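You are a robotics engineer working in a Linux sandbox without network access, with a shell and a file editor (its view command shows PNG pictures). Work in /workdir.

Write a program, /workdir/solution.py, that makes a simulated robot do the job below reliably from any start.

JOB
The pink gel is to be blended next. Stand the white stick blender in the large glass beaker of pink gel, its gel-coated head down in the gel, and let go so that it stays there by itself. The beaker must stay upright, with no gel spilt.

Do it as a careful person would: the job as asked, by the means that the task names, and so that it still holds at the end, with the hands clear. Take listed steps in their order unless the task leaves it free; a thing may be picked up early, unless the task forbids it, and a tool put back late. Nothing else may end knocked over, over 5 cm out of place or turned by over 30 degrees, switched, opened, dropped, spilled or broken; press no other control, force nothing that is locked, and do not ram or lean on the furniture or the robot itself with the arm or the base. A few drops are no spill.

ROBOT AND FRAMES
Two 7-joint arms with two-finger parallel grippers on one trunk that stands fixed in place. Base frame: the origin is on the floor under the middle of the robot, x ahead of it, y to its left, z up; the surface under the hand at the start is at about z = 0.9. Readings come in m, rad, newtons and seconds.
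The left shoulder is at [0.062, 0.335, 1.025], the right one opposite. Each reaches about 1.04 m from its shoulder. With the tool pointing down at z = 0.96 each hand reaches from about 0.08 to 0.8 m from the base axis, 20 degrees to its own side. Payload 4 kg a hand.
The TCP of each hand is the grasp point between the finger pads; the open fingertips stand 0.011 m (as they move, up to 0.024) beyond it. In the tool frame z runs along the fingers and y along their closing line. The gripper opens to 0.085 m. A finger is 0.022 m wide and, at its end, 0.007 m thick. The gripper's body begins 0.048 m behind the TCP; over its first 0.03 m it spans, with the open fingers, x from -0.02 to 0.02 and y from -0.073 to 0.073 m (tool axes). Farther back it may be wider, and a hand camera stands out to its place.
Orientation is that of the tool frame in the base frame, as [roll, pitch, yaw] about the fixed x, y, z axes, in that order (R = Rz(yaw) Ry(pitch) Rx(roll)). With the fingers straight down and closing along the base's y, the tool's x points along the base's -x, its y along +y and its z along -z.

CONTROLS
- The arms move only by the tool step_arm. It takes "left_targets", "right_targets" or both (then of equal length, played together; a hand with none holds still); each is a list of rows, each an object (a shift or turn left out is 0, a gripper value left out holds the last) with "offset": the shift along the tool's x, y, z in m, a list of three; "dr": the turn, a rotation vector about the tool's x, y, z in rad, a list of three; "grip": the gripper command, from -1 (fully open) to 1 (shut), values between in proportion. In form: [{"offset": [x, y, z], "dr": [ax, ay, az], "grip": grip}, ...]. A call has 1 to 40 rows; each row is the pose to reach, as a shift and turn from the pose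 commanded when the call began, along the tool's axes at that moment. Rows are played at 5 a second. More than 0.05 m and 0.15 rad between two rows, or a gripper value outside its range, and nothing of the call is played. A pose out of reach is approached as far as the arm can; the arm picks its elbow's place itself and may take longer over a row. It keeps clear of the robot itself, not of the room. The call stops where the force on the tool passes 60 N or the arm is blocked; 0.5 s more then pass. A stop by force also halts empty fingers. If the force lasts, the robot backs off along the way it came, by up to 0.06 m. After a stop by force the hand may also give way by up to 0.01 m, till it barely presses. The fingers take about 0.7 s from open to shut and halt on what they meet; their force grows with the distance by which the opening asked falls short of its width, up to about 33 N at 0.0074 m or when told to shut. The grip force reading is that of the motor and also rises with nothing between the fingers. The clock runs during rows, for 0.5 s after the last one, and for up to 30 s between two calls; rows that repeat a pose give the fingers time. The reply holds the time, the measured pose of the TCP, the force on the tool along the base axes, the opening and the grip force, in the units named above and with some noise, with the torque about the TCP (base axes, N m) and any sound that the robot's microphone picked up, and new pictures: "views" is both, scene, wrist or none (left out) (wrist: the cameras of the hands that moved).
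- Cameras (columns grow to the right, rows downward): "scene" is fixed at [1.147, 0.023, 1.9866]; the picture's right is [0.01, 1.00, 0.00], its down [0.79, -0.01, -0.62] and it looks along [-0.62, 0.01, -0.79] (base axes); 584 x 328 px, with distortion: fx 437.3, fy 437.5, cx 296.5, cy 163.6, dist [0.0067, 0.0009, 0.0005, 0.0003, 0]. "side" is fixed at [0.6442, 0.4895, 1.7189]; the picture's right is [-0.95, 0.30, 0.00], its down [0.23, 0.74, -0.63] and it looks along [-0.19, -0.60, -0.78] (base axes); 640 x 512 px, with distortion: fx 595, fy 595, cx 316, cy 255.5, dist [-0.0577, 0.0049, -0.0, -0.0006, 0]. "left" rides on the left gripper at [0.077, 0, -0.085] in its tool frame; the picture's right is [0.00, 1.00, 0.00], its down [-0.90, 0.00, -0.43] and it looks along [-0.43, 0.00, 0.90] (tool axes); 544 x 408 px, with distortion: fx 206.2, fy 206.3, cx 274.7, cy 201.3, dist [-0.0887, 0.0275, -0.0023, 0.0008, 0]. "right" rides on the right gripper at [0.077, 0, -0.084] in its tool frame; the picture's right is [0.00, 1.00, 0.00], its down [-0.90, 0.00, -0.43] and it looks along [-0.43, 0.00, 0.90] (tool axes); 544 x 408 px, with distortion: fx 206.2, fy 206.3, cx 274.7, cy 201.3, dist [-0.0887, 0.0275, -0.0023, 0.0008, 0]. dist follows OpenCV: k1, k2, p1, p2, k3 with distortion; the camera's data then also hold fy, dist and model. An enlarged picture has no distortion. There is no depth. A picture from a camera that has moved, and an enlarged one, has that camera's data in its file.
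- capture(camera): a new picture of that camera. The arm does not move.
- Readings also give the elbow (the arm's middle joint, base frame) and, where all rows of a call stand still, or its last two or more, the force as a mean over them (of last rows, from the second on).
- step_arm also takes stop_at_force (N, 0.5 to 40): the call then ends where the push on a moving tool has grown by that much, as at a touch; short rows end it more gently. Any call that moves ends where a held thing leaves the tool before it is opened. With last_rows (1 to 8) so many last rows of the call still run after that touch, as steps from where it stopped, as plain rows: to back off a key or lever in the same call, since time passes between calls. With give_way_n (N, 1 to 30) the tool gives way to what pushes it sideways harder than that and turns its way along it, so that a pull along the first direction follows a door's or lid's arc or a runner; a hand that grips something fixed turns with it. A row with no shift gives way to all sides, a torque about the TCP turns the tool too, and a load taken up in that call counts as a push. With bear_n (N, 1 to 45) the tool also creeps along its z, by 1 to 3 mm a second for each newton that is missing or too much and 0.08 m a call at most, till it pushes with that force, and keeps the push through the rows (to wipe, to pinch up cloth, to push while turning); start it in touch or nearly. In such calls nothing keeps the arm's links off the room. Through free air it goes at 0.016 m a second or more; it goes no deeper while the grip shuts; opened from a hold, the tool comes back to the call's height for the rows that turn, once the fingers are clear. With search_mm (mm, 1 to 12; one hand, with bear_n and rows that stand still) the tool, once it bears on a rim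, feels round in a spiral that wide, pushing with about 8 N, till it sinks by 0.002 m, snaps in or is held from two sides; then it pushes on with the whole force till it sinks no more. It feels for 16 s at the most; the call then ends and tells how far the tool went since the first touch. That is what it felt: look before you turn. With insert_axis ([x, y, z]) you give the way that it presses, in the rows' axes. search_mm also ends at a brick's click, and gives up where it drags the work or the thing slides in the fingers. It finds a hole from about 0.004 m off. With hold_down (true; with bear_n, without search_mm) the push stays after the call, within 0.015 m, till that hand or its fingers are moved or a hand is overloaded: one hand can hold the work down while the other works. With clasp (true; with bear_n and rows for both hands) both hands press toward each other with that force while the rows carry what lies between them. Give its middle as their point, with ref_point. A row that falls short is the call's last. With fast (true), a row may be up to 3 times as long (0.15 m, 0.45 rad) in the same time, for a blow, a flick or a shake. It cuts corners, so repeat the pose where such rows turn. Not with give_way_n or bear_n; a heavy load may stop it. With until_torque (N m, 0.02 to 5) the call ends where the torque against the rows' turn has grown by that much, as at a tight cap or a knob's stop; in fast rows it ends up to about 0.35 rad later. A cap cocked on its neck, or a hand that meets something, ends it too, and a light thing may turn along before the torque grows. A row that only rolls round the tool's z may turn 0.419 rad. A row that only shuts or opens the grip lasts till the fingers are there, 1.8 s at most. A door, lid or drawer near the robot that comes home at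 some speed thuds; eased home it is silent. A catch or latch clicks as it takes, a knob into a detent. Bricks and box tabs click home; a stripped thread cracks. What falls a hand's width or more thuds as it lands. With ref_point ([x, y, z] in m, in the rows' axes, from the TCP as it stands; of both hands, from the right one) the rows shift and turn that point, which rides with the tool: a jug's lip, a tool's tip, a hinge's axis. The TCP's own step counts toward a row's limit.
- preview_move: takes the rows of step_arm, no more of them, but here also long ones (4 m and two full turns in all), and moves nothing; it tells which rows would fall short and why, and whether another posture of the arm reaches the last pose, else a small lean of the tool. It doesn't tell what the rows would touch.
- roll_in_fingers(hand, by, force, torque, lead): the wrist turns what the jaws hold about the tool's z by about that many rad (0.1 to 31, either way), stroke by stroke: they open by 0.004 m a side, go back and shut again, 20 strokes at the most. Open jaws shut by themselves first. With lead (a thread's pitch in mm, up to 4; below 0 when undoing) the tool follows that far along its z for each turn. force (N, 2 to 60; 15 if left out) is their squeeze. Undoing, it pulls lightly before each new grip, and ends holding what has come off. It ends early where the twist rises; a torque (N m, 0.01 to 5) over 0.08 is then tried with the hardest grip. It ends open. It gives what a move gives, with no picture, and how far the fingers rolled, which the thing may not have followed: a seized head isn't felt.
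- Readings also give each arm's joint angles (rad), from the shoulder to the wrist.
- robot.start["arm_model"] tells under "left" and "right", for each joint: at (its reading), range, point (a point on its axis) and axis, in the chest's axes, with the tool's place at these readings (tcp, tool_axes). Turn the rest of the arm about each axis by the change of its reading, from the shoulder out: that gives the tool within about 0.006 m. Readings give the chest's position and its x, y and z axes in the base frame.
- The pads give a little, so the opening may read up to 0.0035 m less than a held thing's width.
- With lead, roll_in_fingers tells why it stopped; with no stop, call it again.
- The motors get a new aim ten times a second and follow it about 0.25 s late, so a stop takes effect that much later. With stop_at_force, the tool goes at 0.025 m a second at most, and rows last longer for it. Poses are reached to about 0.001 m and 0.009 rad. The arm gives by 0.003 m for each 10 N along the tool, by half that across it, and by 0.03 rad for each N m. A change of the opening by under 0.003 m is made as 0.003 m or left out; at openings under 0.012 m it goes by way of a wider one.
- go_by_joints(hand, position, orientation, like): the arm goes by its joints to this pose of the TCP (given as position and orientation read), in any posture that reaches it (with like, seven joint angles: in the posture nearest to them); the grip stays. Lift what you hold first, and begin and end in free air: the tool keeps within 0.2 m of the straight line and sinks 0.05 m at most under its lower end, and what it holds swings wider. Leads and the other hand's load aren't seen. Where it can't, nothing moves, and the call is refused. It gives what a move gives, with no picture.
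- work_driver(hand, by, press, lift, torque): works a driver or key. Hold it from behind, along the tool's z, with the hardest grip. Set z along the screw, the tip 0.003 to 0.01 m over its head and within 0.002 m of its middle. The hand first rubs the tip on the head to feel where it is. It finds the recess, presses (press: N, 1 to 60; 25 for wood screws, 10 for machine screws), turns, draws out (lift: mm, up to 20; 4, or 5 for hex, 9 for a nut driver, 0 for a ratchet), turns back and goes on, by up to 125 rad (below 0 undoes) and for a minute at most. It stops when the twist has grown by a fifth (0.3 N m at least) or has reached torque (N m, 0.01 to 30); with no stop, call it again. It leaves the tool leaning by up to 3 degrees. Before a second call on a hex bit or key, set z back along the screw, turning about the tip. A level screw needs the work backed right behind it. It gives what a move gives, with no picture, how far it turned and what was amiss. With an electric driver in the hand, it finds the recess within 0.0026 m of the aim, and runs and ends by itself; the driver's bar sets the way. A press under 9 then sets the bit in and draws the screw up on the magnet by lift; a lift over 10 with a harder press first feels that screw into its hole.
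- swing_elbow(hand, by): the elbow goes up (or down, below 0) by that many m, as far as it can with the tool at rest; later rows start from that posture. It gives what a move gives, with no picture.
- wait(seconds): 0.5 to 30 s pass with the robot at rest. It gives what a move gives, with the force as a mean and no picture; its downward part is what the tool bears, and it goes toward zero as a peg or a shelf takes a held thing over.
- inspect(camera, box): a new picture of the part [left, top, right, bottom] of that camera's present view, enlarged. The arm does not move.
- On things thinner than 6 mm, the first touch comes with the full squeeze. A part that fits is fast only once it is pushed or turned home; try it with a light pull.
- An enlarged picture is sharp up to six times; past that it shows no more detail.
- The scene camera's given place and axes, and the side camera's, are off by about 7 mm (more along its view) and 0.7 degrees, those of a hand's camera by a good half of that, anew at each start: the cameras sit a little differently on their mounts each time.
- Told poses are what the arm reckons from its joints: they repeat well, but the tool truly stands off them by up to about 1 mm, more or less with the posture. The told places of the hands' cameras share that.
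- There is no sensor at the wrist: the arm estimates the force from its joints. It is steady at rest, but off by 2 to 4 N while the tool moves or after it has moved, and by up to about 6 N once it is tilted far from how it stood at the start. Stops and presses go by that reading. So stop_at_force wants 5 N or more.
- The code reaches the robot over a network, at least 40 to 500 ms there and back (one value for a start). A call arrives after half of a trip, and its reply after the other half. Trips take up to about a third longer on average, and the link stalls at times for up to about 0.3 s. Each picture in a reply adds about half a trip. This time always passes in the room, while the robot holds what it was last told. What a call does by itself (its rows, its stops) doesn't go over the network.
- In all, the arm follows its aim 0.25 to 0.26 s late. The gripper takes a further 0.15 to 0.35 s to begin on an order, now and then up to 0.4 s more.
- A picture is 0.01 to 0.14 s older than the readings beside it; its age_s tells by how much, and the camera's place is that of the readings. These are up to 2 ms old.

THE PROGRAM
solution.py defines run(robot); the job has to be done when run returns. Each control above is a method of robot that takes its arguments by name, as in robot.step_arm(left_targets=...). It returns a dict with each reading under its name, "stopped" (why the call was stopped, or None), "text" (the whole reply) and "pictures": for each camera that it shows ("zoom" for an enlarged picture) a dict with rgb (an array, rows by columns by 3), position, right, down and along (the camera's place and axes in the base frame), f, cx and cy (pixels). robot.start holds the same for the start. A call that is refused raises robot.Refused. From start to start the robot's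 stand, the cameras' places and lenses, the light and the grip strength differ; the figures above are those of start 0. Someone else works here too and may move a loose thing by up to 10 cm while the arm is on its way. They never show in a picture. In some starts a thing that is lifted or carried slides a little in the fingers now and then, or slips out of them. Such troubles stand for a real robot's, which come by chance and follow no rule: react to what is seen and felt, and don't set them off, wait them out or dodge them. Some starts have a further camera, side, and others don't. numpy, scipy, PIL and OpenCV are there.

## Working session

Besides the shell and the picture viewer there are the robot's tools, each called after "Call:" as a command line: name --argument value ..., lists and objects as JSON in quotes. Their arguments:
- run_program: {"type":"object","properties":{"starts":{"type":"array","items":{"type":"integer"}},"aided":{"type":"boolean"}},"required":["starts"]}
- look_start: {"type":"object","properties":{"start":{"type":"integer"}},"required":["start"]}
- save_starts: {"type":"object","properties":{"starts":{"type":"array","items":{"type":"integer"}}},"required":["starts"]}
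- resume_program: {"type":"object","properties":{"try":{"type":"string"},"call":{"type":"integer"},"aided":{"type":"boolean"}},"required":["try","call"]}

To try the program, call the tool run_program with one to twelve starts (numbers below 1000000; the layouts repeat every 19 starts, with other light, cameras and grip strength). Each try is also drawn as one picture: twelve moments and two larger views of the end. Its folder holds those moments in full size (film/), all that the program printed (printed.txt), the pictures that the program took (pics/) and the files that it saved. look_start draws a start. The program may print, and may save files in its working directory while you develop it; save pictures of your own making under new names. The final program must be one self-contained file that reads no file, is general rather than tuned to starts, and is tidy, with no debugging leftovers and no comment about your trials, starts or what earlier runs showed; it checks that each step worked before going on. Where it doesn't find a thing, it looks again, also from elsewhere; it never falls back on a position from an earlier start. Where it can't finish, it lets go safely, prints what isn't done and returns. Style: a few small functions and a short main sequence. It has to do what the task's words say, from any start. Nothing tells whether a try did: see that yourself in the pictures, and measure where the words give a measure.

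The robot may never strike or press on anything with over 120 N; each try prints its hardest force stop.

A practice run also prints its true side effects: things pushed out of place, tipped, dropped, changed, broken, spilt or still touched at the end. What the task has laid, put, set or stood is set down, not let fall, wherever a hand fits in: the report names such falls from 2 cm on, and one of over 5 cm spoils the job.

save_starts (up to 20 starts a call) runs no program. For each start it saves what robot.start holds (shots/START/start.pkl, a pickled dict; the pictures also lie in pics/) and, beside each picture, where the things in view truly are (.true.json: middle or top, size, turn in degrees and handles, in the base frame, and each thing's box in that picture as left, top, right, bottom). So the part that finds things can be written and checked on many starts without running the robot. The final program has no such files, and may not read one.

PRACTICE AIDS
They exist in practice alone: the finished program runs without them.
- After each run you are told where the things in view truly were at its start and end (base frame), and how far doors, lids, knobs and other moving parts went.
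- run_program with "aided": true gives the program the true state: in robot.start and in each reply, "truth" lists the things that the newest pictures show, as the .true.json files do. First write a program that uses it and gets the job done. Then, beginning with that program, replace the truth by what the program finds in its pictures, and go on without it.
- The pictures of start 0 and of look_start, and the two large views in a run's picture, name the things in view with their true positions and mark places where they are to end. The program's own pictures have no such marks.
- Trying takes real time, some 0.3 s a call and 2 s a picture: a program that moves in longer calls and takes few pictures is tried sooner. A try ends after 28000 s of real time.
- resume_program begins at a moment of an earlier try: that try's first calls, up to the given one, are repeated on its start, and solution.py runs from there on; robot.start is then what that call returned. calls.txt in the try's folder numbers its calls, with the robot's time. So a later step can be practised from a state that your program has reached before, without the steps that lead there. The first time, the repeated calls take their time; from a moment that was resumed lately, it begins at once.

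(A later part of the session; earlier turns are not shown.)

```bash
cd /workdir && cat dev/main.py
```

```text
"""Stands the stick blender in the beaker of pink gel.

The left hand takes the blender where it balances, turns it head down and sets it on the beaker's floor while the
right hand's camera watches. Both things are located by fitting their outlines to the pictures.
"""
import itertools
from collections import namedtuple

import cv2
import numpy as np
from numpy.linalg import norm
from scipy.optimize import least_squares
from scipy.spatial.transform import Rotation

UP = np.array([0.0, 0.0, 1.0])
TABLE = 0.9
MAT, FLOOR, RIM = TABLE + 0.006, TABLE + 0.010, TABLE + 0.133  # heights of the beaker's foot, inner floor and rim

# Stations along the blender's axis, from its middle toward its head, and its radius at such stations.
BUTTON, BALANCE, BULGE, HEAD, TIP = -0.117, -0.068, -0.045, 0.165, 0.18
RADIUS = 0.031
PROFILE = np.transpose([(-0.150, 0.030), (-0.120, 0.0268), (-0.103, 0.0263), (-0.076, 0.0282), (-0.055, 0.0305),
                        (-0.038, 0.0313), (-0.020, 0.0295), (0.0, 0.0245), (0.040, 0.0115), (0.044, 0.0058),
                        (0.140, 0.0058), (0.163, 0.029), (0.170, 0.0315)])
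BITE = 0.005  # how far the TCP reaches past the blender's axis
OPEN, SQUEEZE = -1.0, -0.05
LOOKOUTS = [(0.47, 0.16, 1.22, 0), (0.54, 0.24, 1.16, 80), (0.44, 0.20, 1.16, 160)]  # x, y, z, turn; for the left hand

Fit = namedtuple('Fit', 'origin axis score')


class Failed(Exception):
    """The job cannot go on."""


class Slipped(Exception):
    """The blender has left the fingers."""


def unit(v):
    return v / norm(v, axis=-1, keepdims=True)


def level(degrees):
    return np.array([np.cos(np.radians(degrees)), np.sin(np.radians(degrees)), 0.0])


def turned(axis, degrees):
    return Rotation.from_rotvec(axis * degrees, degrees=True).as_matrix()


def tool_axes(fingers, camera_side):
    z = unit(fingers)
    y = unit(np.cross(z, camera_side))
    return np.column_stack([np.cross(y, z), y, z])


def station(blender, s):
    return blender.origin + s * blender.axis


def lean(blender):
    """Degrees by which the blender is off standing straight on its head."""
    return np.degrees(np.arccos(min(-blender.axis[2], 1)))


# ---------------------------------------------------------------- cameras

class View:
    """An undistorted picture, as redness and lightness, with the camera that took it."""

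    def __init__(self, picture, mount):
        self.f = np.array([picture['f'], picture.get('fy', picture['f'])])
        self.centre = np.array([picture['cx'], picture['cy']])
        lens = np.vstack([np.column_stack([np.diag(self.f), self.centre]), UP])
        rgb = cv2.undistort(picture['rgb'], lens, np.array(picture.get('dist', np.zeros(5))))
        log = np.log(cv2.GaussianBlur(rgb.astype(np.float32), (0, 0), 0.7) + 8)
        self.light = log.mean(axis=2)
        self.red = log[..., 0] - log[..., 1]
        self.red -= np.median(self.red[self.light >= np.median(self.light)])
        self.told = np.array(picture['position']), np.array([picture[k] for k in ('right', 'down', 'along')])
        self.correct(mount)

    def correct(self, mount):
        """Applies the shift and turn by which the camera sits off its told place."""
        position, axes = self.told
        self.position = position + mount[:3] @ axes
        self.axes = Rotation.from_rotvec(mount[3:]).as_matrix() @ axes

    def project(self, points):
        local = (points - self.position) @ self.axes.T
        return local[..., :2] / np.maximum(local[..., 2:], 1e-3) * self.f + self.centre

    def on_level(self, pixels, z):
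        rays = np.column_stack([(pixels - self.centre) / self.f, np.ones(len(pixels))]) @ self.axes
        return self.position + rays * (z - self.position[2]) / np.minimum(rays[:, 2:], -1e-3)

    def sample(self, image, points):
        return cv2.remap(image, self.project(points).astype(np.float32), None, cv2.INTER_LINEAR, borderValue=np.nan)


def table_grain(view, grid):
    """The table's pattern as seen from above, and where it is in view."""
    light = np.nan_to_num(view.sample(view.light, grid))
    seen = cv2.erode((light > np.percentile(view.light, 75) - 0.8).astype(np.uint8), np.ones((9, 9)))
    return (cv2.GaussianBlur(light, (0, 0), 1.2) - cv2.GaussianBlur(light, (0, 0), 5)) * seen, seen


def table_matches(first, second, half=14, reach=22, cell=0.00125):
    """Pairs of pixels at which the two views show the same spot of the table."""
    x, y, _ = (first.position + second.position) / 2
    steps = np.arange(-240, 240) * cell
    grid = np.dstack(np.broadcast_arrays(x + steps, y + steps[:, None], TABLE))
    (a, seen_a), (b, seen_b) = table_grain(first, grid), table_grain(second, grid)
    wide = half + reach
    usable = np.pad(cv2.erode(seen_a & seen_b, np.ones((half, half)))[wide:-wide, wide:-wide], wide)
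    corners = cv2.goodFeaturesToTrack(a, 500, 1e-4, 9, mask=usable, blockSize=9)
    pairs = []
    for u, v in [] if corners is None else corners[:, 0].astype(int):
        likeness = cv2.matchTemplate(b[v - wide:v + wide + 1, u - wide:u + wide + 1],
                                     a[v - half:v + half + 1, u - half:u + half + 1], cv2.TM_CCOEFF_NORMED)
        _, best, _, peak = cv2.minMaxLoc(cv2.resize(likeness, None, fx=5, fy=5, interpolation=cv2.INTER_CUBIC))
        if best > 0.7:
            shift = ((np.array(peak) - 2) / 5 - reach) * cell
            pairs.append([first.project(grid[v, u]), second.project(grid[v, u] + [*shift, 0])])
    return np.reshape(pairs, (-1, 2, 2))


def mount_error(views):
    """The error of a hand camera's told place that makes its views of the table agree."""
    matches = [(a, b, table_matches(a, b)) for a, b in itertools.combinations(views, 2)]
    mount, usual = np.zeros(6), np.repeat([0.005, 0.008], 3)

    def misfits(mount, scale):
        for view in views:
            view.correct(mount)
        gaps = np.vstack([a.on_level(m[:, 0], TABLE) - b.on_level(m[:, 1], TABLE) for a, b, m in matches])
        return np.r_[gaps[:, :2].ravel() / scale, mount / usual]

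    for scale, loss in ((0.004, 'cauchy'), (0.0015, 'cauchy'), (0.0008, 'arctan')):
        mount = least_squares(misfits, mount, loss=loss, x_scale=usual, args=(scale,)).x
    return mount


# ---------------------------------------------------------------- outlines
# An edge of a round thing is a row: station, radius, degrees round from the camera (nan on the silhouette),
# the way across it (along the axis, outward), its channel, and the step expected there (0 for either sign).

RED, LIGHT = 0, 1


def sides(stations, channel, step, radius=None):
    return [(s, radius or np.interp(s, *PROFILE), np.nan, 0, side, channel, step) for s in stations for side in (1, -1)]


def ring(s, radius, across, channel, step, angles=range(-60, 61, 15)):
    return [(s, radius, angle, *across, channel, step) for angle in angles]


HANDLE_EDGES = (sides(np.linspace(-0.158, -0.152, 5), RED, -0.1, 0.0315) + ring(-0.150, 0.031, (1, 0), RED, -0.1)
                + sides(np.linspace(-0.145, -0.097, 7), LIGHT, 0)
                + ring(-0.058, 0.0305, (-1, 0), LIGHT, -0.3) + ring(-0.052, 0.0305, (1, 0), LIGHT, -0.3))
BODY_EDGES = (HANDLE_EDGES + sides(np.linspace(-0.045, 0.039, 8), LIGHT, 0)
              + ring(0.042, 0.009, (1, 0), LIGHT, 0.4, (-40, 0, 40)) + sides(np.linspace(0.06, 0.1, 5), LIGHT, -0.4))
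BLENDER_EDGES = BODY_EDGES + sides(np.linspace(0.164, 0.176, 7), RED, 0.2) + ring(TIP, 0.03, (1, 0), RED, 0.2)
GEL_EDGES = (sides(np.linspace(0.008, 0.063, 12), RED, 0.4, 0.0435)
             + ring(0.003, 0.0435, (-0.7, 0.7), RED, 0.4, range(-75, 76, 10))
             + ring(0.069, 0.043, (0.7, 0.7), RED, 0.4, range(120, 241, 15)))


def agreement(view, edges, origins, axes, gap):
    """For each pose, how well the picture shows the edges, sampled `gap` metres to either side of them."""
    s, radius, angle, along, outward, channel, expected = np.transpose(edges)
    origins, axes = origins[:, None], axes[:, None]
    eye = np.cross(axes, np.cross(view.position - origins, axes))
    grazing = outward * np.arccos(np.minimum(radius / norm(eye, axis=-1), 1))
    angle = np.where(np.isnan(angle), grazing, np.radians(angle))[..., None]
    radial = np.cos(angle) * unit(eye) + np.sin(angle) * np.cross(axes, unit(eye))
    points = origins + s[:, None] * axes + radius[:, None] * radial
    pixel = ((points - view.position) @ view.axes[2])[..., None] / view.f[0]
    across = np.maximum(gap, 1.2 * pixel) * (along[:, None] * axes + np.abs(outward)[:, None] * radial)
    red, light = (view.sample(c, points - across) - view.sample(c, points + across) for c in (view.red, view.light))
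    step = np.nan_to_num(np.where(channel == RED, red, light))
    return np.tanh(np.where(expected == 0, np.abs(step), step) / np.where(expected == 0, 0.4, expected)).mean(axis=1)


def fit(views, edges, place, guess, spread):
    """The pose that the views show best, by differential evolution; `place` turns parameters into poses."""
    def scores(cloud, gap):
        return np.mean([agreement(view, edges, *place(cloud), gap) for view in views], axis=0)

    random = np.random.default_rng(0)
    cloud = random.normal(guess, spread, (4000, len(guess)))
    for gap in np.geomspace(0.005, 0.001, 20):
        good = cloud[np.argsort(scores(cloud, gap))[-40:]]
        a, b, c = random.choice(good, (3, 300))
        cloud = np.vstack([good, a + random.uniform(0, 1, (300, 1)) * (b - c)])
    best = np.median(good, axis=0)[None]
    return Fit(*np.squeeze(place(best)), scores(best, 0.002)[0])


def at_height(xy, z):
    return np.insert(xy[..., :2], 2, z, axis=-1)


def lying(s):
    """Poses of the blender on the table, from x and y of its station s and its heading."""
    def place(p):
        axes = np.column_stack([np.cos(p[:, 2]), np.sin(p[:, 2]), np.zeros(len(p))])
        return at_height(p, TABLE + RADIUS) - s * axes, axes
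    return place


def pink_spots(view, z):
    _, _, stats, centres = cv2.connectedComponentsWithStats((view.red > 0.18).astype(np.uint8))
    spots = view.on_level(centres[1:][stats[1:, cv2.CC_STAT_AREA] > 60], z)[:, :2]
    return spots[norm(spots, axis=1) < 1.0]


def best_of(fits, least):
    return max((f for f in fits if f.score > least), key=lambda f: f.score, default=None)


def spot_blender(view):
    return best_of([fit([view], BLENDER_EDGES, lying(HEAD), [*head, 0], [0.008, 0.008, np.pi])
                    for head in pink_spots(view, TABLE + RADIUS)], 0.35)


def spot_beaker(view):
    def upright(p):
        return at_height(p, MAT), np.tile(UP, (len(p), 1))
    return best_of([fit([view], GEL_EDGES, upright, gel, [0.02, 0.02]) for gel in pink_spots(view, TABLE + 0.045)], 0.3)


def still_there(view, blender):
    """Whether a close view shows the blender's handle where it was."""
    grip = station(blender, BALANCE)
    now = fit([view], HANDLE_EDGES, lying(BALANCE), [*grip[:2], np.arctan2(*blender.axis[1::-1])], [0.008, 0.008, 0.06])
    return now.score > 0.3 and norm(station(now, BALANCE) - grip) < 0.005 and norm(now.axis - blender.axis) < 0.1


def button_roll(view, blender):
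    """Degrees about the lying blender's axis from straight up to its green button, or None if that isn't in view."""
    angles = np.arange(-150, 151, 3)
    normals = np.array([turned(blender.axis, angle) @ UP for angle in angles])
    points = np.array([station(blender, BUTTON + ds) + 0.028 * normals for ds in (-0.005, 0, 0.005)])
    facing = (unit(view.position - points[1]) * normals).sum(axis=1) > 0.2
    green = facing & (view.sample(view.red, points) < -0.13).all(axis=0)
    return np.median(angles[green]) if green.sum() > 1 else None


def in_fingers(views, edges, position, axes, play=0.0):
    """The held blender, which may have slid along and across the pads and swung about them."""
    def place(p):
        slide, creep, swing, aside = p.T[..., None]
        axis = np.sin(swing) * axes[:, 2] - np.cos(swing) * axes[:, 0]
        return position + (slide - BALANCE) * axis + (creep - BITE) * axes[:, 2] + aside * axes[:, 1], axis
    return fit(views, edges, place, [0.005, 0.002, 0, 0], [0.012, 0.005, 0.15, play])


def in_beaker(views, beaker):
    """The blender with its head on the beaker's floor."""
    def place(p):
        axis = unit(at_height(p[:, 2:], -1))
        return at_height(p, FLOOR) - TIP * axis, axis
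    return fit(views, BODY_EDGES, place, [*beaker.origin[:2], 0, 0], [0.005, 0.005, 0.1, 0.1])


# ---------------------------------------------------------------- the robot

class Rig:
    """The robot with its latest readings and the corrections of its cameras."""

    def __init__(self, robot):
        self.robot = robot
        self.readings = robot.start
        self.mounts = dict.fromkeys(robot.start['pictures'], np.zeros(6))
        self.taken_from = None  # the left hand's pose when it took the blender, for as long as it holds it

    def pose(self, hand='left'):
        return (np.array(self.readings[hand + '_position']),
                Rotation.from_euler('xyz', self.readings[hand + '_orientation']).as_matrix())

    def look(self, camera):
        return View(self.robot.capture(camera=camera)['pictures'][camera], self.mounts[camera])

    def zoom(self, camera, view, points):
        """An enlarged picture of the part of `view` that holds the points."""
        pixels, size = view.project(np.array(points)), view.red.shape[::-1]
        box = np.clip([pixels.min(axis=0) - 30, pixels.max(axis=0) + 30], 0, size).astype(int)
        picture = self.robot.inspect(camera=camera, box=box.ravel().tolist())['pictures']['zoom']
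        return View(picture, self.mounts[camera])

    def play(self, hand, rows, **options):
        self.readings = self.robot.step_arm(**{hand + '_targets': rows}, **options)
        if self.taken_from and self.readings['left_opening'] < 0.048:
            raise Slipped

    def move(self, hand, position, axes, step=0.04, turn=0.13, **options):
        """A straight move in rows of that length and turn; tells whether the hand got there."""
        while True:
            here, now = self.pose(hand)
            shift, spin = now.T @ (position - here), Rotation.from_matrix(now.T @ axes).as_rotvec()
            count = int(max(norm(shift) / step, norm(spin) / turn)) + 1
            shares = np.arange(1, min(count, 40) + 1) / count
            self.play(hand, [{'offset': list(shift * k), 'dr': list(spin * k)} for k in shares], **options)
            reached, facing = self.pose(hand)
            if self.readings['stopped'] or norm(reached - here - now @ shift * shares[-1]) > 0.008:
                return False
            if count <= 40:
                return norm(facing - axes) < 0.07

    def go(self, position, axes, step=0.025, turn=0.1):
        """A move of the left hand that has to succeed."""
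        if not self.move('left', position, axes, step, turn):
            raise Failed(f"the left hand did not get to {np.round(position, 2)} ({self.readings['stopped']})")

    def feel(self, position, axes, step=0.005):
        """A slow move of the left hand that ends at a touch; tells whether there was one."""
        return not self.move('left', position, axes, step, stop_at_force=7)


# ---------------------------------------------------------------- steps

def lookout_views(rig, hand):
    mirror = 1 if hand == 'left' else -1
    for x, y, z, turn in LOOKOUTS:
        rig.move(hand, np.array([x, mirror * y, z]), tool_axes(-UP, -level(mirror * turn)))
        yield rig.look(hand)


def park_right(rig):
    """Keeps the right hand clear of the blender and its cord."""
    if not rig.move('right', np.array([0.25, -0.33, 1.28]), tool_axes(0.7 * level(55) - UP, -level(55))):
        raise Failed('the right hand could not get out of the way')


def calibrate(rig, hand):
    views = [View(rig.robot.start['pictures'][hand], np.zeros(6)), *lookout_views(rig, hand)]
    rig.mounts[hand] = mount_error(views)
    return views


def search(rig, spot, name, known=()):
    """Tries the known views, then the cameras as they stand, then the left hand's from its lookouts."""
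    standing = (rig.look(camera) for camera in sorted(rig.mounts))
    for view in itertools.chain(known, standing, lookout_views(rig, 'left')):
        if found := spot(view):
            return found
    raise Failed(f'the {name} was not found')


def survey(rig, blender):
    """Looks at the lying blender from right above until it is where the hand expected it."""
    for _ in range(5):
        rig.go(station(blender, BALANCE) + 0.17 * UP, tool_axes(-UP, -blender.axis), 0.04, 0.13)
        view = rig.look('left')
        expected, blender = blender, search(rig, spot_blender, 'blender', [view])
        if all(norm(station(blender, s) - station(expected, s)) < 0.015 for s in (BALANCE, TIP)):
            return blender, view
    raise Failed('the blender does not lie still')


def find_button(rig, blender, view):
    """The blender's roll, seen from above or else from either side; None if the button is underneath."""
    position, axes = rig.pose()
    roll = button_roll(view, blender)
    for side in (0.18, -0.18, 0) if roll is None else ():
        rig.move('left', position + side * axes[:, 1], axes)
        roll = button_roll(rig.look('left'), blender) if roll is None else roll
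    return roll


def close_on(rig, blender, position, axes):
    """Puts the open fingers round the blender and shuts them, unless it has moved or is touched on the way."""
    for back in (0.06, 0):
        if rig.feel(position - back * axes[:, 2], axes) or not still_there(rig.look('left'), blender):
            return False
    rig.play('left', [{'grip': SQUEEZE}] * 6)
    return 0.055 < rig.readings['left_opening'] < 0.066


def let_go(rig):
    """Opens the fingers slowly and draws them straight back."""
    rig.taken_from = None
    grip = 1 - 2 * rig.readings['left_opening'] / 0.085
    rig.play('left', [{'grip': g} for g in np.linspace(max(grip, OPEN), OPEN, 6).tolist() + [OPEN] * 2])
    position, axes = rig.pose()
    rig.go(position - 0.12 * axes[:, 2], axes, 0.015)


def roll_controls_up(rig, blender, roll, beaker):
    """Rolls the blender a stroke along the table, toward where its switch and button are clear of the pads."""
    grip, aside = station(blender, BULGE), np.sign(roll) * np.cross(blender.axis, UP)
    cramped = norm((beaker.origin - grip)[:2]) < 0.17
    first, last = (0 if cramped and (beaker.origin - grip) @ aside * side > 0 else 22 * side for side in (1, -1))
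    before, after = (turned(blender.axis, np.sign(roll) * a) @ tool_axes(-UP, -blender.axis) for a in (first, last))
    rig.go(grip - 0.17 * before[:, 2], before)
    if close_on(rig, blender, grip - 0.004 * before[:, 2], before):
        rig.move('left', grip - RADIUS * np.radians(first - last) * aside - 0.004 * after[:, 2], after, turn=0.05)
    let_go(rig)


def lifts_level(rig, position, axes):
    """Lifts the gripped blender a little and tells whether it hangs level and deep enough in the fingers."""
    rig.taken_from = position, axes
    rig.go(position + 0.03 * UP, axes, 0.008)
    held = in_fingers([rig.look('left'), rig.look('right')], BLENDER_EDGES, *rig.pose(), play=0.002)
    return abs(held.axis[2]) < 0.1 and rig.pose()[0][2] - station(held, BALANCE)[2] < 0.008


def set_down(rig):
    """Lays the level blender back where it was taken."""
    position, axes = rig.taken_from
    rig.go(position + 0.03 * UP, axes)
    rig.feel(position, axes, 0.003)


def pick_up(rig, blender, beaker):
    for _ in range(8):
        blender, view = survey(rig, blender)
        roll = find_button(rig, blender, view)
        if roll is not None and abs(roll) > 35:
            roll_controls_up(rig, blender, roll, beaker)
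            continue
        position, axes = station(blender, BALANCE) - BITE * UP, tool_axes(-UP, -blender.axis)
        if close_on(rig, blender, position, axes):
            if lifts_level(rig, position, axes):
                return
            set_down(rig)
        let_go(rig)
    raise Failed('the blender could not be gripped well')


def raising_poses(position, axes):
    """From level to head down, with the head above the height of the beaker's rim all the way."""
    return [(at_height(position, RIM + height), turned(axes[:, 1], pitch) @ axes)
            for pitch, height in ((0, 0.065), (45, 0.24), (90, 0.305))]


def watch(rig, beaker, edges):
    """The beaker and the held blender, seen by the right hand's camera, from elsewhere if it has to be."""
    for heading in (45, 35, 55):
        toward = level(heading)
        rig.move('right', at_height(beaker.origin - 0.34 * toward, 1.3), tool_axes(1.2 * toward - UP, -toward))
        position, axes = rig.pose()
        view = rig.look('right')
        if seen := spot_beaker(view):
            view = rig.zoom('right', view, [seen.origin, position + 0.11 * UP, position - 0.25 * axes[:, 0]])
            blender = in_fingers([view], edges, position, axes)
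            if blender.score > 0.3:
                return spot_beaker(view) or seen, blender
    raise Failed('the beaker and the held blender were not both seen')


def straight_at(rig, blender, tip):
    """The hand's pose that holds the blender straight up with its tip at that point."""
    position, axes = rig.pose()
    righting = Rotation.align_vectors([-UP], [blender.axis])[0].as_matrix()
    return tip + righting @ (position - station(blender, TIP)), righting @ axes


def lower_into(rig, beaker):
    """Centres the head over the beaker and lowers it until it rests, straight, on the beaker's floor."""
    rig.go(at_height(beaker.origin, rig.pose()[0][2]), tool_axes(level(-60), UP))
    touched = False
    for _ in range(12):
        in_gel = rig.pose()[0][2] < RIM + TIP - BALANCE
        beaker, blender = watch(rig, beaker, BODY_EDGES if in_gel else BLENDER_EDGES)
        tip = station(blender, TIP)
        off = norm((tip - beaker.origin)[:2])
        if touched and tip[2] < FLOOR + 0.006 and off < 0.008 and lean(blender) < 1.5:
            return beaker
        if off > (0.015 if tip[2] < RIM - 0.02 else 0.004) or tip[2] > RIM + 0.035:
            if tip[2] < RIM + 0.015:
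                rig.feel(*straight_at(rig, blender, at_height(tip, RIM + 0.025)))
            else:
                rig.go(*straight_at(rig, blender, at_height(beaker.origin, RIM + 0.025)), 0.015, 0.05)
            touched = False
        else:
            touched = (rig.feel(*straight_at(rig, blender, at_height(beaker.origin, FLOOR + 0.012)))
                       or rig.feel(rig.pose()[0] - 0.024 * UP, rig.pose()[1], 0.002))
    raise Failed("the head did not come to rest on the beaker's floor")


def stands(rig, beaker):
    """Whether the hands' cameras show the blender up in the beaker, and the beaker upright."""
    views = [rig.look('left'), rig.look('right')]
    beaker = best_of(filter(None, map(spot_beaker, views)), 0.3)
    if not beaker:
        return False
    blender = in_beaker(views, beaker)
    return blender.score > 0.3 and lean(blender) < 25 and norm((station(blender, TIP) - beaker.origin)[:2]) < 0.02


def give_up(rig):
    """Lays a blender that is still held back on the table."""
    if rig.taken_from:
        position, axes = rig.pose()
        poses = [pose for pose in raising_poses(*rig.taken_from) if pose[1][2, 2] < axes[2, 2] + 0.3]
        rig.feel(at_height(position, poses[-1][0][2]), axes)
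        park_right(rig)
        for pose in reversed(poses):
            rig.go(*pose)
        set_down(rig)
        let_go(rig)


def run(robot):
    rig = Rig(robot)
    try:
        calibrate(rig, 'right')
        park_right(rig)
        known = calibrate(rig, 'left')[::-1]
        for _ in range(4):
            beaker = search(rig, spot_beaker, 'beaker', known)
            try:
                pick_up(rig, search(rig, spot_blender, 'blender', known), beaker)
                for pose in raising_poses(*rig.taken_from):
                    rig.go(*pose)
                beaker = lower_into(rig, beaker)
            except Slipped:
                print('The blender slipped out of the fingers.')
            let_go(rig)
            done = stands(rig, beaker)
            park_right(rig)
            if done:
                return print('Done: the blender stands in the gel.')
            known = ()
        raise Failed('it did not stay there')
    except (Failed, robot.Refused) as why:
        print(f'Not done: the blender does not stand in the beaker, because {why}.')
        give_up(rig)
```

```bash
cd /workdir && cat dev/harness.py dev/brief.sh; ls runs; grep -rhi "left the tool\|leaves\|stopped" runs/00[3-9]*/log.txt 2>/dev/null | cut -c1-300 | sort | uniq -c | sort -rn | head -20
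```

```text
# ================= development harness (not part of the final program)
import pickle, builtins, traceback
LOG = open('log.txt', 'w'); CALLS = []; TRUE = {}
def log(*a): builtins.print(*a, file=LOG, flush=True)
def r4(x): return np.round(np.array(x, float), 4).tolist()
def mm(x): return np.round(np.array(x) * 1e3, 1).tolist()
class Spy:
    def __init__(s, robot): s._r = robot; s.start = robot.start; s.Refused = robot.Refused; s.note(robot.start); CALLS.append(('start', {}, robot.start))
    def note(s, r):
        T = {t['name']: t for t in r.get('truth') or []}
        if not r.get('pictures'): return
        if 'stick blender' in T:
            ax = next((-np.array(T[n]['axis']) for n in ('blender speed switch', 'beater disc') if n in T), None)
            if ax is not None: TRUE['B'] = Fit(np.array(T['stick blender']['centre']), unit(ax), r.get('time'))
        if 'large glass beaker' in T:
            k = T['large glass beaker']; TRUE['K'] = np.array(k['centre']) + 0.0065 * level(k['yaw'])
    def __getattr__(s, n):
        def f(**kw):
            r = getattr(s._r, n)(**kw); s.note(r); CALLS.append((n, kw, r))
            if n == 'step_arm':
                h = 'left' if 'left_targets' in kw else 'right'
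                log(len(CALLS) - 1, 't%.1f' % r['time'], h, len(kw[h + '_targets']), r[h + '_position'], 'F', r[h + '_wrist_force'], 'op', r[h + '_opening'], r[h + '_grasp_force'], r['stopped'], 'J', np.round(r[h + '_joint angles'], 1).tolist())
            else: log(len(CALLS) - 1, n, kw)
            return r
        return f
def wrap(name, report):
    f = globals()[name]
    def g(*a, **k):
        r = f(*a, **k)
        try: log('     >', name, report(r, *a, **k))
        except Exception as e: log('     >', name, r, repr(e))
        return r
    globals()[name] = g
def rep_b(r, *a, **k):
    if r is None: return None
    t = TRUE['B']; return 'score %.2f lean %.1f errgrip %s errtip %s errang %.1f' % (r.score, lean(r), mm(station(r, BALANCE) - station(t, BALANCE)), mm(station(r, TIP) - station(t, TIP)), np.degrees(norm(r.axis - t.axis)))
def rep_h(r, views, edges, p, R, **k):
    t = TRUE['B']; d = R.T @ (station(t, BALANCE) - p)
    return rep_b(r) + ' TRUEhold %s swing %.1f tip %s' % (mm(d), np.degrees(t.axis @ R[:, 2]), r4(station(t, TIP)))
wrap('spot_blender', rep_b); wrap('in_beaker', rep_b); wrap('in_fingers', rep_h)
wrap('spot_beaker', lambda r, *a: r and 'score %.2f err %s' % (r.score, mm((r.origin - TRUE['K'])[:2])))
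wrap('mount_error', lambda r, *a: (mm(r[:3]), np.round(np.degrees(r[3:]), 2)))
for n in ('still_there', 'button_roll', 'lifts_level', 'close_on', 'stands'): wrap(n, lambda r, *a: r)
_run = run
def run(robot):
    try: _run(Spy(robot))
    except Exception: builtins.print(traceback.format_exc()[-800:])
    finally: pickle.dump(CALLS, open('calls.pkl', 'wb'))
#!/bin/bash
for d in "$@"; do echo "== $d"; grep -E "in_fingers|in_beaker|False|stopped|spot_blender|button_roll" $d/log.txt | sed -e 's/errgrip \[[^]]*\] errtip/e/' -e 's/(left hand): the force on the tool changed by as much as was asked.*/touch/' -e 's/^ *> //' -e 's/ J \[.*//' | cut -c1-170; done
002_start0
003_start0
004_start0
005_start0
006_start1
006_start10
006_start11
006_start12
006_start2
006_start3
006_start4
006_start5
006_start6
006_start7
006_start8
006_start9
007_start10
007_start13
007_start2
007_start4
008_start10
008_start4
008_start6
008_start9
009_start0
009_start6
009_start9
010_start1
010_start14
010_start17
010_start7
011_start3
012_start10
012_start15
012_start16
012_start4
012_start9
      1 play t 20.2 [0.3872 0.0318 1.196 ] [-0.0005 -0.0107 -0.0305] stopped in row 27 (left hand): the held thing left the tool; the commanded pose is now the measured one [-1.4, 0.7, 0.6] 0.0413 [-0.168, 0.232, -0.225, 1.82, -1.201, 1.492, 2.042]
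      1 left t 63.7 at [0.6441 0.0098 1.1806] err [ 0.     -0.0003  0.0113] [-0.004 -0.005  0.003] F [1.0, 2.8, -1.4] T [-0.19, -0.31, -0.07] op 0.0553 26.8 stopped in row 11 (left hand): the force on the tool changed by as much as was asked; the commanded pose now lies on the row's line, as far along as th
      1 left t 55.4 at [6.5010e-01 8.0000e-04 1.1589e+00] err [-0.0003 -0.0014  0.0108] [-0.007 -0.003 -0.001] F [-2.7, -4.9, -6.6] T [-0.46, -0.78, 0.44] op 0.0598 22.6 stopped in row 11 (left hand): the force on the tool changed by as much as was asked; the commanded pose now lies on the row's line, as fa
      1 left t 55.0 at [0.6499 0.0019 1.1593] err [0.0005 0.0001 0.0106] [-0.002  0.001  0.   ] F [1.9, -4.4, -2.3] T [0.51, -0.09, 0.05] op 0.0596 32.6 stopped in row 12 (left hand): the force on the tool changed by as much as was asked; the commanded pose now lies on the row's line, as far along as the to
      1 left t 47.4 at [ 0.5993 -0.0485  1.1938] err [ 0.0001 -0.0003  0.0101] [ 0.002 -0.     0.   ] F [-2.8, -4.1, -3.4] T [0.19, 0.44, 1.07] op 0.0524 34.0 stopped in row 11 (left hand): the force on the tool changed by as much as was asked; the commanded pose now lies on the row's line, as far along as 
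      1 left t 45.4 at [ 0.5984 -0.0487  1.1942] err [ 0.0004 -0.0005  0.0106] [-0.001  0.     0.   ] F [-3.5, -0.9, -0.2] T [0.64, 0.21, 0.45] op 0.0525 28.7 stopped in row 11 (left hand): the force on the tool changed by as much as was asked; the commanded pose now lies on the row's line, as far along as 
      1 left t 37.7 at [0.6003 0.003  1.1926] err [-0.0002  0.0007  0.0108] [-0.    -0.001  0.002] F [-2.3, 1.5, -3.7] T [0.34, -0.23, 0.48] op 0.0524 44.8 stopped in row 11 (left hand): the force on the tool changed by as much as was asked; the commanded pose now lies on the row's line, as far along as the
      1 LOST stopped in row 27 (left hand): the held thing left the tool; the commanded pose is now the measured one 0.0413 20.2
```

```bash
cd /workdir && grep -l -i "slip" runs/*/printed.txt runs/*/*.txt 2>/dev/null | sort -u; for d in runs/006_start{4,10,6,9} runs/008_start*; do echo == $d; ls $d | tr '\n' ' '; echo; grep -i -h -B1 -A1 "left the tool\|LOST" $d/*.txt | cut -c1-260 | head -8; done
```

```text
== runs/006_start4
calls.txt film film.png pics printed.txt solution.py 
      LOOK gripped t 10.5 [0.394 0.084 0.931] [ 0.15   0.989 -0.   ] beaker ([0.6, -0.006, 0.97], 90.0, 0) inhand [-0.102   0.0004  0.0008] [-1.     0.002  0.002]
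play t 12.0 [ 0.3783 -0.005   1.0072] [-0.0304 -0.0682 -0.1948] stopped in row 5 (left hand): the held thing left the tool; the commanded pose is now the measured one [-1.1, -2.1, -0.1] 0.0 [0.618, 0.309, -0.089, 1.644, -0.176, 1.061, 1.073]
   wait [0.3784, -0.0049, 1.0071] [-1.1, -1.8, 0.4] [0.26, -0.23, 0.08] 0.0 35.9
== runs/006_start10
calls.txt film film.png pics printed.txt solution.py 
      LOOK gripped t 12.4 [0.394 0.084 0.931] [ 0.15   0.989 -0.   ] beaker ([0.6, -0.006, 0.97], 90.0, 0) inhand [-0.1023  0.0002  0.0008] [-1.     0.001  0.002]
play t 15.1 [0.3798 0.0015 1.0477] [-0.0289 -0.0617 -0.1543] stopped in row 7 (left hand): the held thing left the tool; the commanded pose is now the measured one [-1.0, 0.2, -0.9] 0.0 [0.403, 0.241, -0.232, 1.649, -0.284, 1.08, 1.152]
   wait [0.3799, 0.0015, 1.0477] [-0.8, -0.1, -0.4] [0.02, -0.07, -0.04] 0.0 19.3
== runs/006_start6
calls.txt film film.png pics printed.txt solution.py 
== runs/006_start9
calls.txt film film.png pics printed.txt solution.py 
== runs/008_start10
calls.txt film film.png log.txt pics printed.txt solution.py 
== runs/008_start4
calls.txt film film.png log.txt pics printed.txt solution.py 
== runs/008_start6
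calls.txt film film.png log.txt pics printed.txt solution.py 
== runs/008_start9
calls.txt film film.png log.txt pics printed.txt solution.py 
LOOK lift t 14.8 tcpz 0.9679 c [0.444 0.087 0.931] s -0.0797 dz 0.0369 pitch 0.1 op 0.0484 5.9 5.2 [0.9, 0.962]
LOST None 0.0484 14.8
LOOK lost t 14.8 tcpz 0.9679 c [0.444 0.087 0.931] s -0.0797 dz 0.0369 pitch 0.1 op 0.0484 5.9 5.2 [0.9, 0.962]
(array([0.444, 0.087, 0.931]), array([ 0.140021  ,  0.99014853, -0.        ]))
--
grip 0.0583 31.4
LOST None 0.0484 14.8
(array([0.444, 0.087, 0.931]), array([ 0.140021  ,  0.99014853, -0.        ]))
```

```bash
cd /workdir && cat runs/008_start9/log.txt | cut -c1-220; grep -n "grip" runs/008_start9/solution.py | head -20; head -40 runs/008_start9/calls.txt | cut -c1-200
```

```text
right t 2.8 at [ 0.2497 -0.3304  1.2801] err [-0.0003 -0.0004  0.0001] [0.002 0.    0.001] F [-1.5, 1.2, 0.2] T [-0.34, -0.12, -0.08] op 0.0851 0.1 None J [1.395, -0.737, 0.356, 1.482, 0.379, 1.878, 3.058] elbow [0.0169,
left t 6.2 at [0.4331 0.0085 1.0104] err [ 0.0005 -0.0004 -0.0006] [0.001 0.004 0.004] F [0.3, -1.5, 1.2] T [0.13, 0.16, 0.13] op 0.0851 0.1 None J [0.656, 0.471, -0.084, 1.36, 0.037, 1.316, 0.979] elbow [0.214, 0.218, 1
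LOOK  t 6.2 tcpz 1.0104 c [0.444 0.084 0.931] s -0.0763 dz 0.0794 pitch -0.0 op 0.0851 0.1 1.2 [0.9, 0.962]
left t 8.3 at [0.4322 0.0092 0.9318] err [-0.0004  0.0003  0.0008] [-0.005 -0.005 -0.007] F [-0.9, 0.1, -0.4] T [-0.04, -0.19, 0.08] op 0.0851 0.0 None J [0.668, 0.529, -0.063, 1.529, 0.035, 1.077, 0.99] elbow [0.2301, 0
grip 0.0583 31.4
LOOK g t 10.9 tcpz 0.9319 c [0.444 0.084 0.931] s -0.0752 dz 0.0009 pitch -0.2 op 0.0583 31.4 0.1 [0.9, 0.962]
left t 12.6 at [0.4333 0.008  0.9464] err [ 0.0007 -0.0009  0.0004] [0.001 0.004 0.004] F [0.2, -1.4, -8.2] T [-0.01, -0.01, 0.04] op 0.0583 32.0 None J [0.668, 0.524, -0.063, 1.489, 0.033, 1.134, 0.981] elbow [0.228, 0.
LOOK lift t 12.6 tcpz 0.9464 c [0.444 0.083 0.945] s -0.0758 dz 0.0014 pitch -0.0 op 0.0583 32.0 -8.2 [0.914, 0.977]
left t 14.8 at [0.4329 0.0081 0.9679] err [ 0.0003 -0.0008  0.0069] [ 0.001 -0.009  0.002] F [-0.5, 0.3, 5.2] T [-0.14, -0.16, -0.17] op 0.0484 5.9 None J [0.672, 0.496, -0.065, 1.461, 0.04, 1.18, 0.976] elbow [0.22, 0.2
LOOK lift t 14.8 tcpz 0.9679 c [0.444 0.087 0.931] s -0.0797 dz 0.0369 pitch 0.1 op 0.0484 5.9 5.2 [0.9, 0.962]
LOST None 0.0484 14.8
LOOK lost t 14.8 tcpz 0.9679 c [0.444 0.087 0.931] s -0.0797 dz 0.0369 pitch 0.1 op 0.0484 5.9 5.2 [0.9, 0.962]
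(array([0.444, 0.087, 0.931]), array([ 0.140021  ,  0.99014853, -0.        ]))
6:def rows_to(p0,R0,p,R,step=0.04,turn=0.12,grip=None,nmin=1):
10:    if grip is not None:
11:        for r in rows: r['grip']=grip
18:    def move(s,h,p,R,step=0.04,turn=0.12,grip=None,nmin=1,**kw):
20:        s.last=s.r.step_arm(**{h+'_targets':rows_to(p0,R0,p,R,step,turn,grip,nmin)},**kw)
82:    b.last=robot.step_arm(left_targets=[{'grip':-0.08}]*6); say('grip',b.last['left_opening'],b.last['left_grasp_force']); look('g')
1 2.8 s step_arm
2 6.2 s step_arm
3 6.5 s capture
4 8.3 s step_arm
5 10.9 s step_arm
6 11.3 s capture
7 12.6 s step_arm
8 13.0 s capture
9 14.8 s step_arm
10 15.1 s capture
11 18.0 s wait
12 18.3 s capture
```

```bash
cd /workdir && cat runs/012_start9/log.txt | cut -c1-230
```

```text
1 t1.7 right 4 [0.47, -0.1604, 1.2192] F [-1.0, 0.4, -0.8] op 0.0851 0.1 None J [0.4, 0.4, -0.0, 0.8, 0.0, 1.9, 2.8]
2 capture {'camera': 'right'}
3 t5.2 right 11 [0.5401, -0.2402, 1.1604] F [-1.1, 0.5, 0.7] op 0.0851 0.1 None J [0.3, 0.4, 0.3, 0.9, -0.1, 1.8, 1.6]
4 capture {'camera': 'right'}
5 t8.7 right 11 [0.4395, -0.1993, 1.1612] F [-0.3, -0.3, 0.0] op 0.0851 0.1 None J [0.7, 0.2, 0.5, 1.3, -0.1, 1.7, 0.1]
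6 capture {'camera': 'right'}
     > mount_error ([-1.5, -3.2, -5.8], array([ 0.02, -0.54,  0.09]))
7 t14.6 right 20 [0.2512, -0.3315, 1.279] F [-0.2, 0.1, 0.0] op 0.0851 0.1 None J [0.2, -0.4, 0.5, 1.5, -0.4, 1.8, -2.0]
8 t17.0 left 4 [0.4692, 0.1599, 1.2215] F [-0.6, 1.5, 0.4] op 0.0851 0.0 None J [0.3, 0.4, -0.1, 0.8, 0.1, 1.9, 2.7]
9 capture {'camera': 'left'}
10 t20.5 left 11 [0.5397, 0.2401, 1.1589] F [-1.0, 0.4, 1.1] op 0.0851 0.0 None J [0.3, 0.4, 0.2, 0.9, -0.1, 1.8, 1.6]
11 capture {'camera': 'left'}
12 t24.1 left 11 [0.4399, 0.2008, 1.1601] F [2.3, 0.4, 2.4] op 0.0851 0.1 None J [0.6, 0.2, 0.3, 1.3, -0.1, 1.7, 0.1]
13 capture {'camera': 'left'}
     > mount_error ([4.4, -0.1, -3.3], array([0.12, 0.09, 0.46]))
     > spot_beaker None
     > spot_beaker None
     > spot_beaker score 0.52 err [3.1, -0.1]
     > spot_blender score 0.56 lean 90.0 errgrip [0.4, -2.7, 0.0] errtip [1.2, -2.9, 0.0] errang 0.2
14 t29.3 left 11 [0.4342, 0.0134, 1.1014] F [-1.1, 0.5, -0.6] op 0.0851 0.0 None J [0.7, 0.4, 0.0, 1.1, -0.0, 1.6, 1.0]
15 capture {'camera': 'left'}
     > spot_blender score 0.63 lean 90.0 errgrip [0.1, -0.5, 0.0] errtip [0.9, -0.6, 0.0] errang 0.2
     > button_roll 0.0
16 t36.8 left 24 [0.4357, 0.0164, 0.9863] F [-1.2, 0.0, 1.1] op 0.0851 0.1 None J [0.7, 0.5, 0.0, 1.4, -0.0, 1.2, 1.0]
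17 capture {'camera': 'left'}
     > still_there True
18 t40.8 left 13 [0.4331, 0.0164, 0.9252] F [-0.8, -1.3, 2.1] op 0.0851 0.1 None J [0.7, 0.5, 0.0, 1.6, -0.0, 1.1, 1.0]
19 capture {'camera': 'left'}
     > still_there True
20 t43.9 left 6 [0.4335, 0.016, 0.9257] F [0.6, -2.1, 0.9] op 0.0596 32.3 None J [0.7, 0.5, 0.0, 1.5, -0.0, 1.1, 1.0]
     > close_on True
21 t45.5 left 4 [0.4339, 0.0175, 0.9559] F [-0.8, 0.0, -7.9] op 0.0596 32.2 None J [0.7, 0.5, 0.0, 1.5, -0.0, 1.1, 1.0]
22 capture {'camera': 'left'}
23 capture {'camera': 'right'}
     > in_fingers score 0.28 lean 89.7 errgrip [-0.2, -0.4, 2.4] errtip [0.7, -0.5, 3.6] errang 0.3 TRUEhold [-2.4, -0.6, 1.2] swing 0.4 tip [0.472, 0.265, 0.9522]
     > lifts_level True
24 t49.0 left 6 [0.4341, 0.0155, 1.0977] F [-0.2, -1.0, -9.2] op 0.0589 32.1 None J [0.7, 0.4, 0.0, 1.1, -0.0, 1.6, 1.0]
25 t51.5 left 8 [0.4347, 0.0162, 1.2732] F [-1.4, 1.8, -9.2] op 0.0576 31.9 None J [0.2, 0.3, -0.1, 1.1, -0.8, 1.6, 1.4]
26 t54.0 left 8 [0.4345, 0.0164, 1.3374] F [-1.6, 0.0, -9.5] op 0.0576 31.4 None J [-0.0, 0.3, -0.1, 1.6, -1.5, 1.7, 1.9]
27 t57.5 left 9 [0.6524, -0.0008, 1.3374] F [-1.3, 1.3, -7.7] op 0.0576 31.4 None J [0.1, 0.3, -0.0, 1.5, -1.8, 0.9, 1.9]
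28 t60.1 right 5 [0.4121, -0.2402, 1.3003] F [0.6, 0.8, -0.2] op 0.0851 0.1 None J [0.1, -0.3, 0.3, 1.6, -0.6, 1.3, -2.1]
29 capture {'camera': 'right'}
     > spot_beaker score 0.57 err [-0.7, -3.1]
30 inspect {'camera': 'right', 'box': [243, 71, 304, 365]}
     > in_fingers score 0.57 lean 12.4 errgrip [0.9, -0.9, 1.7] errtip [2.3, -0.3, 1.7] errang 0.3 TRUEhold [-13.7, 0.4, 5.1] swing 12.0 tip [0.6789, -0.0521, 1.0822]
     > spot_beaker score 0.55 err [1.4, -0.6]
31 t63.8 left 5 [0.6501, 0.0031, 1.3191] F [-0.3, 1.7, -7.8] op 0.0576 31.6 None J [0.2, 0.3, 0.0, 1.4, -1.4, 0.9, 1.6]
32 t64.8 right 1 [0.4115, -0.2404, 1.3003] F [-0.3, 0.5, -0.7] op 0.0851 0.1 None J [0.1, -0.3, 0.3, 1.6, -0.6, 1.3, -2.1]
33 capture {'camera': 'right'}
     > spot_beaker score 0.58 err [-0.3, -2.8]
34 inspect {'camera': 'right', 'box': [244, 71, 326, 354]}
     > in_fingers score 0.60 lean 0.4 errgrip [0.9, -1.3, 1.6] errtip [1.4, -0.5, 1.6] errang 0.2 TRUEhold [-13.5, 0.2, 4.9] swing 12.6 tip [0.651, -0.0008, 1.057]
     > spot_beaker score 0.55 err [1.3, -0.4]
35 t73.2 left 28 [0.6496, 0.0036, 1.1822] F [0.5, 3.0, -7.3] op 0.0576 32.1 None J [0.1, 0.4, -0.0, 1.7, -1.7, 0.9, 2.1]
36 t76.0 left 13 [0.6488, 0.003, 1.173] F [1.3, 1.2, -1.8] op 0.0576 32.1 stopped in row 10 (left hand): the force on the tool changed by as much as was asked; the commanded pose now lies on the row's line, as far along as the too
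37 t77.7 right 1 [0.4113, -0.2392, 1.2994] F [-0.6, 0.9, -1.0] op 0.0851 0.0 None J [0.1, -0.3, 0.3, 1.6, -0.6, 1.3, -2.1]
38 capture {'camera': 'right'}
     > spot_beaker score 0.57 err [0.1, -2.7]
39 inspect {'camera': 'right', 'box': [243, 71, 324, 279]}
     > in_fingers score 0.63 lean 0.1 errgrip [0.3, 0.0, 1.1] errtip [0.3, 3.1, 1.1] errang 0.7 TRUEhold [-13.1, 0.3, 5.6] swing 12.7 tip [0.65, -0.0018, 0.911]
     > spot_beaker score 0.57 err [1.4, 0.1]
40 t83.8 left 8 [0.6488, 0.003, 1.1718] F [0.7, 2.6, 1.9] op 0.0851 0.1 None J [0.1, 0.4, -0.0, 1.7, -1.8, 0.9, 2.1]
41 t86.5 left 9 [0.5911, 0.1052, 1.1978] F [1.7, 2.8, 2.0] op 0.0851 0.0 None J [-0.1, 0.3, 0.1, 1.8, -1.6, 1.1, 2.1]
42 capture {'camera': 'left'}
43 capture {'camera': 'right'}
     > spot_beaker score 0.46 err [-0.8, -3.4]
     > spot_beaker score 0.56 err [0.2, -2.8]
     > in_beaker score 0.52 lean 0.7 errgrip [1.5, -1.8, -0.0] errtip [-1.3, -0.9, -0.0] errang 0.7
     > stands True
44 t90.0 right 5 [0.2496, -0.3304, 1.2795] F [0.6, 0.8, 0.7] op 0.0851 0.1 None J [0.1, -0.5, 0.5, 1.6, -0.4, 1.8, -2.0]
```

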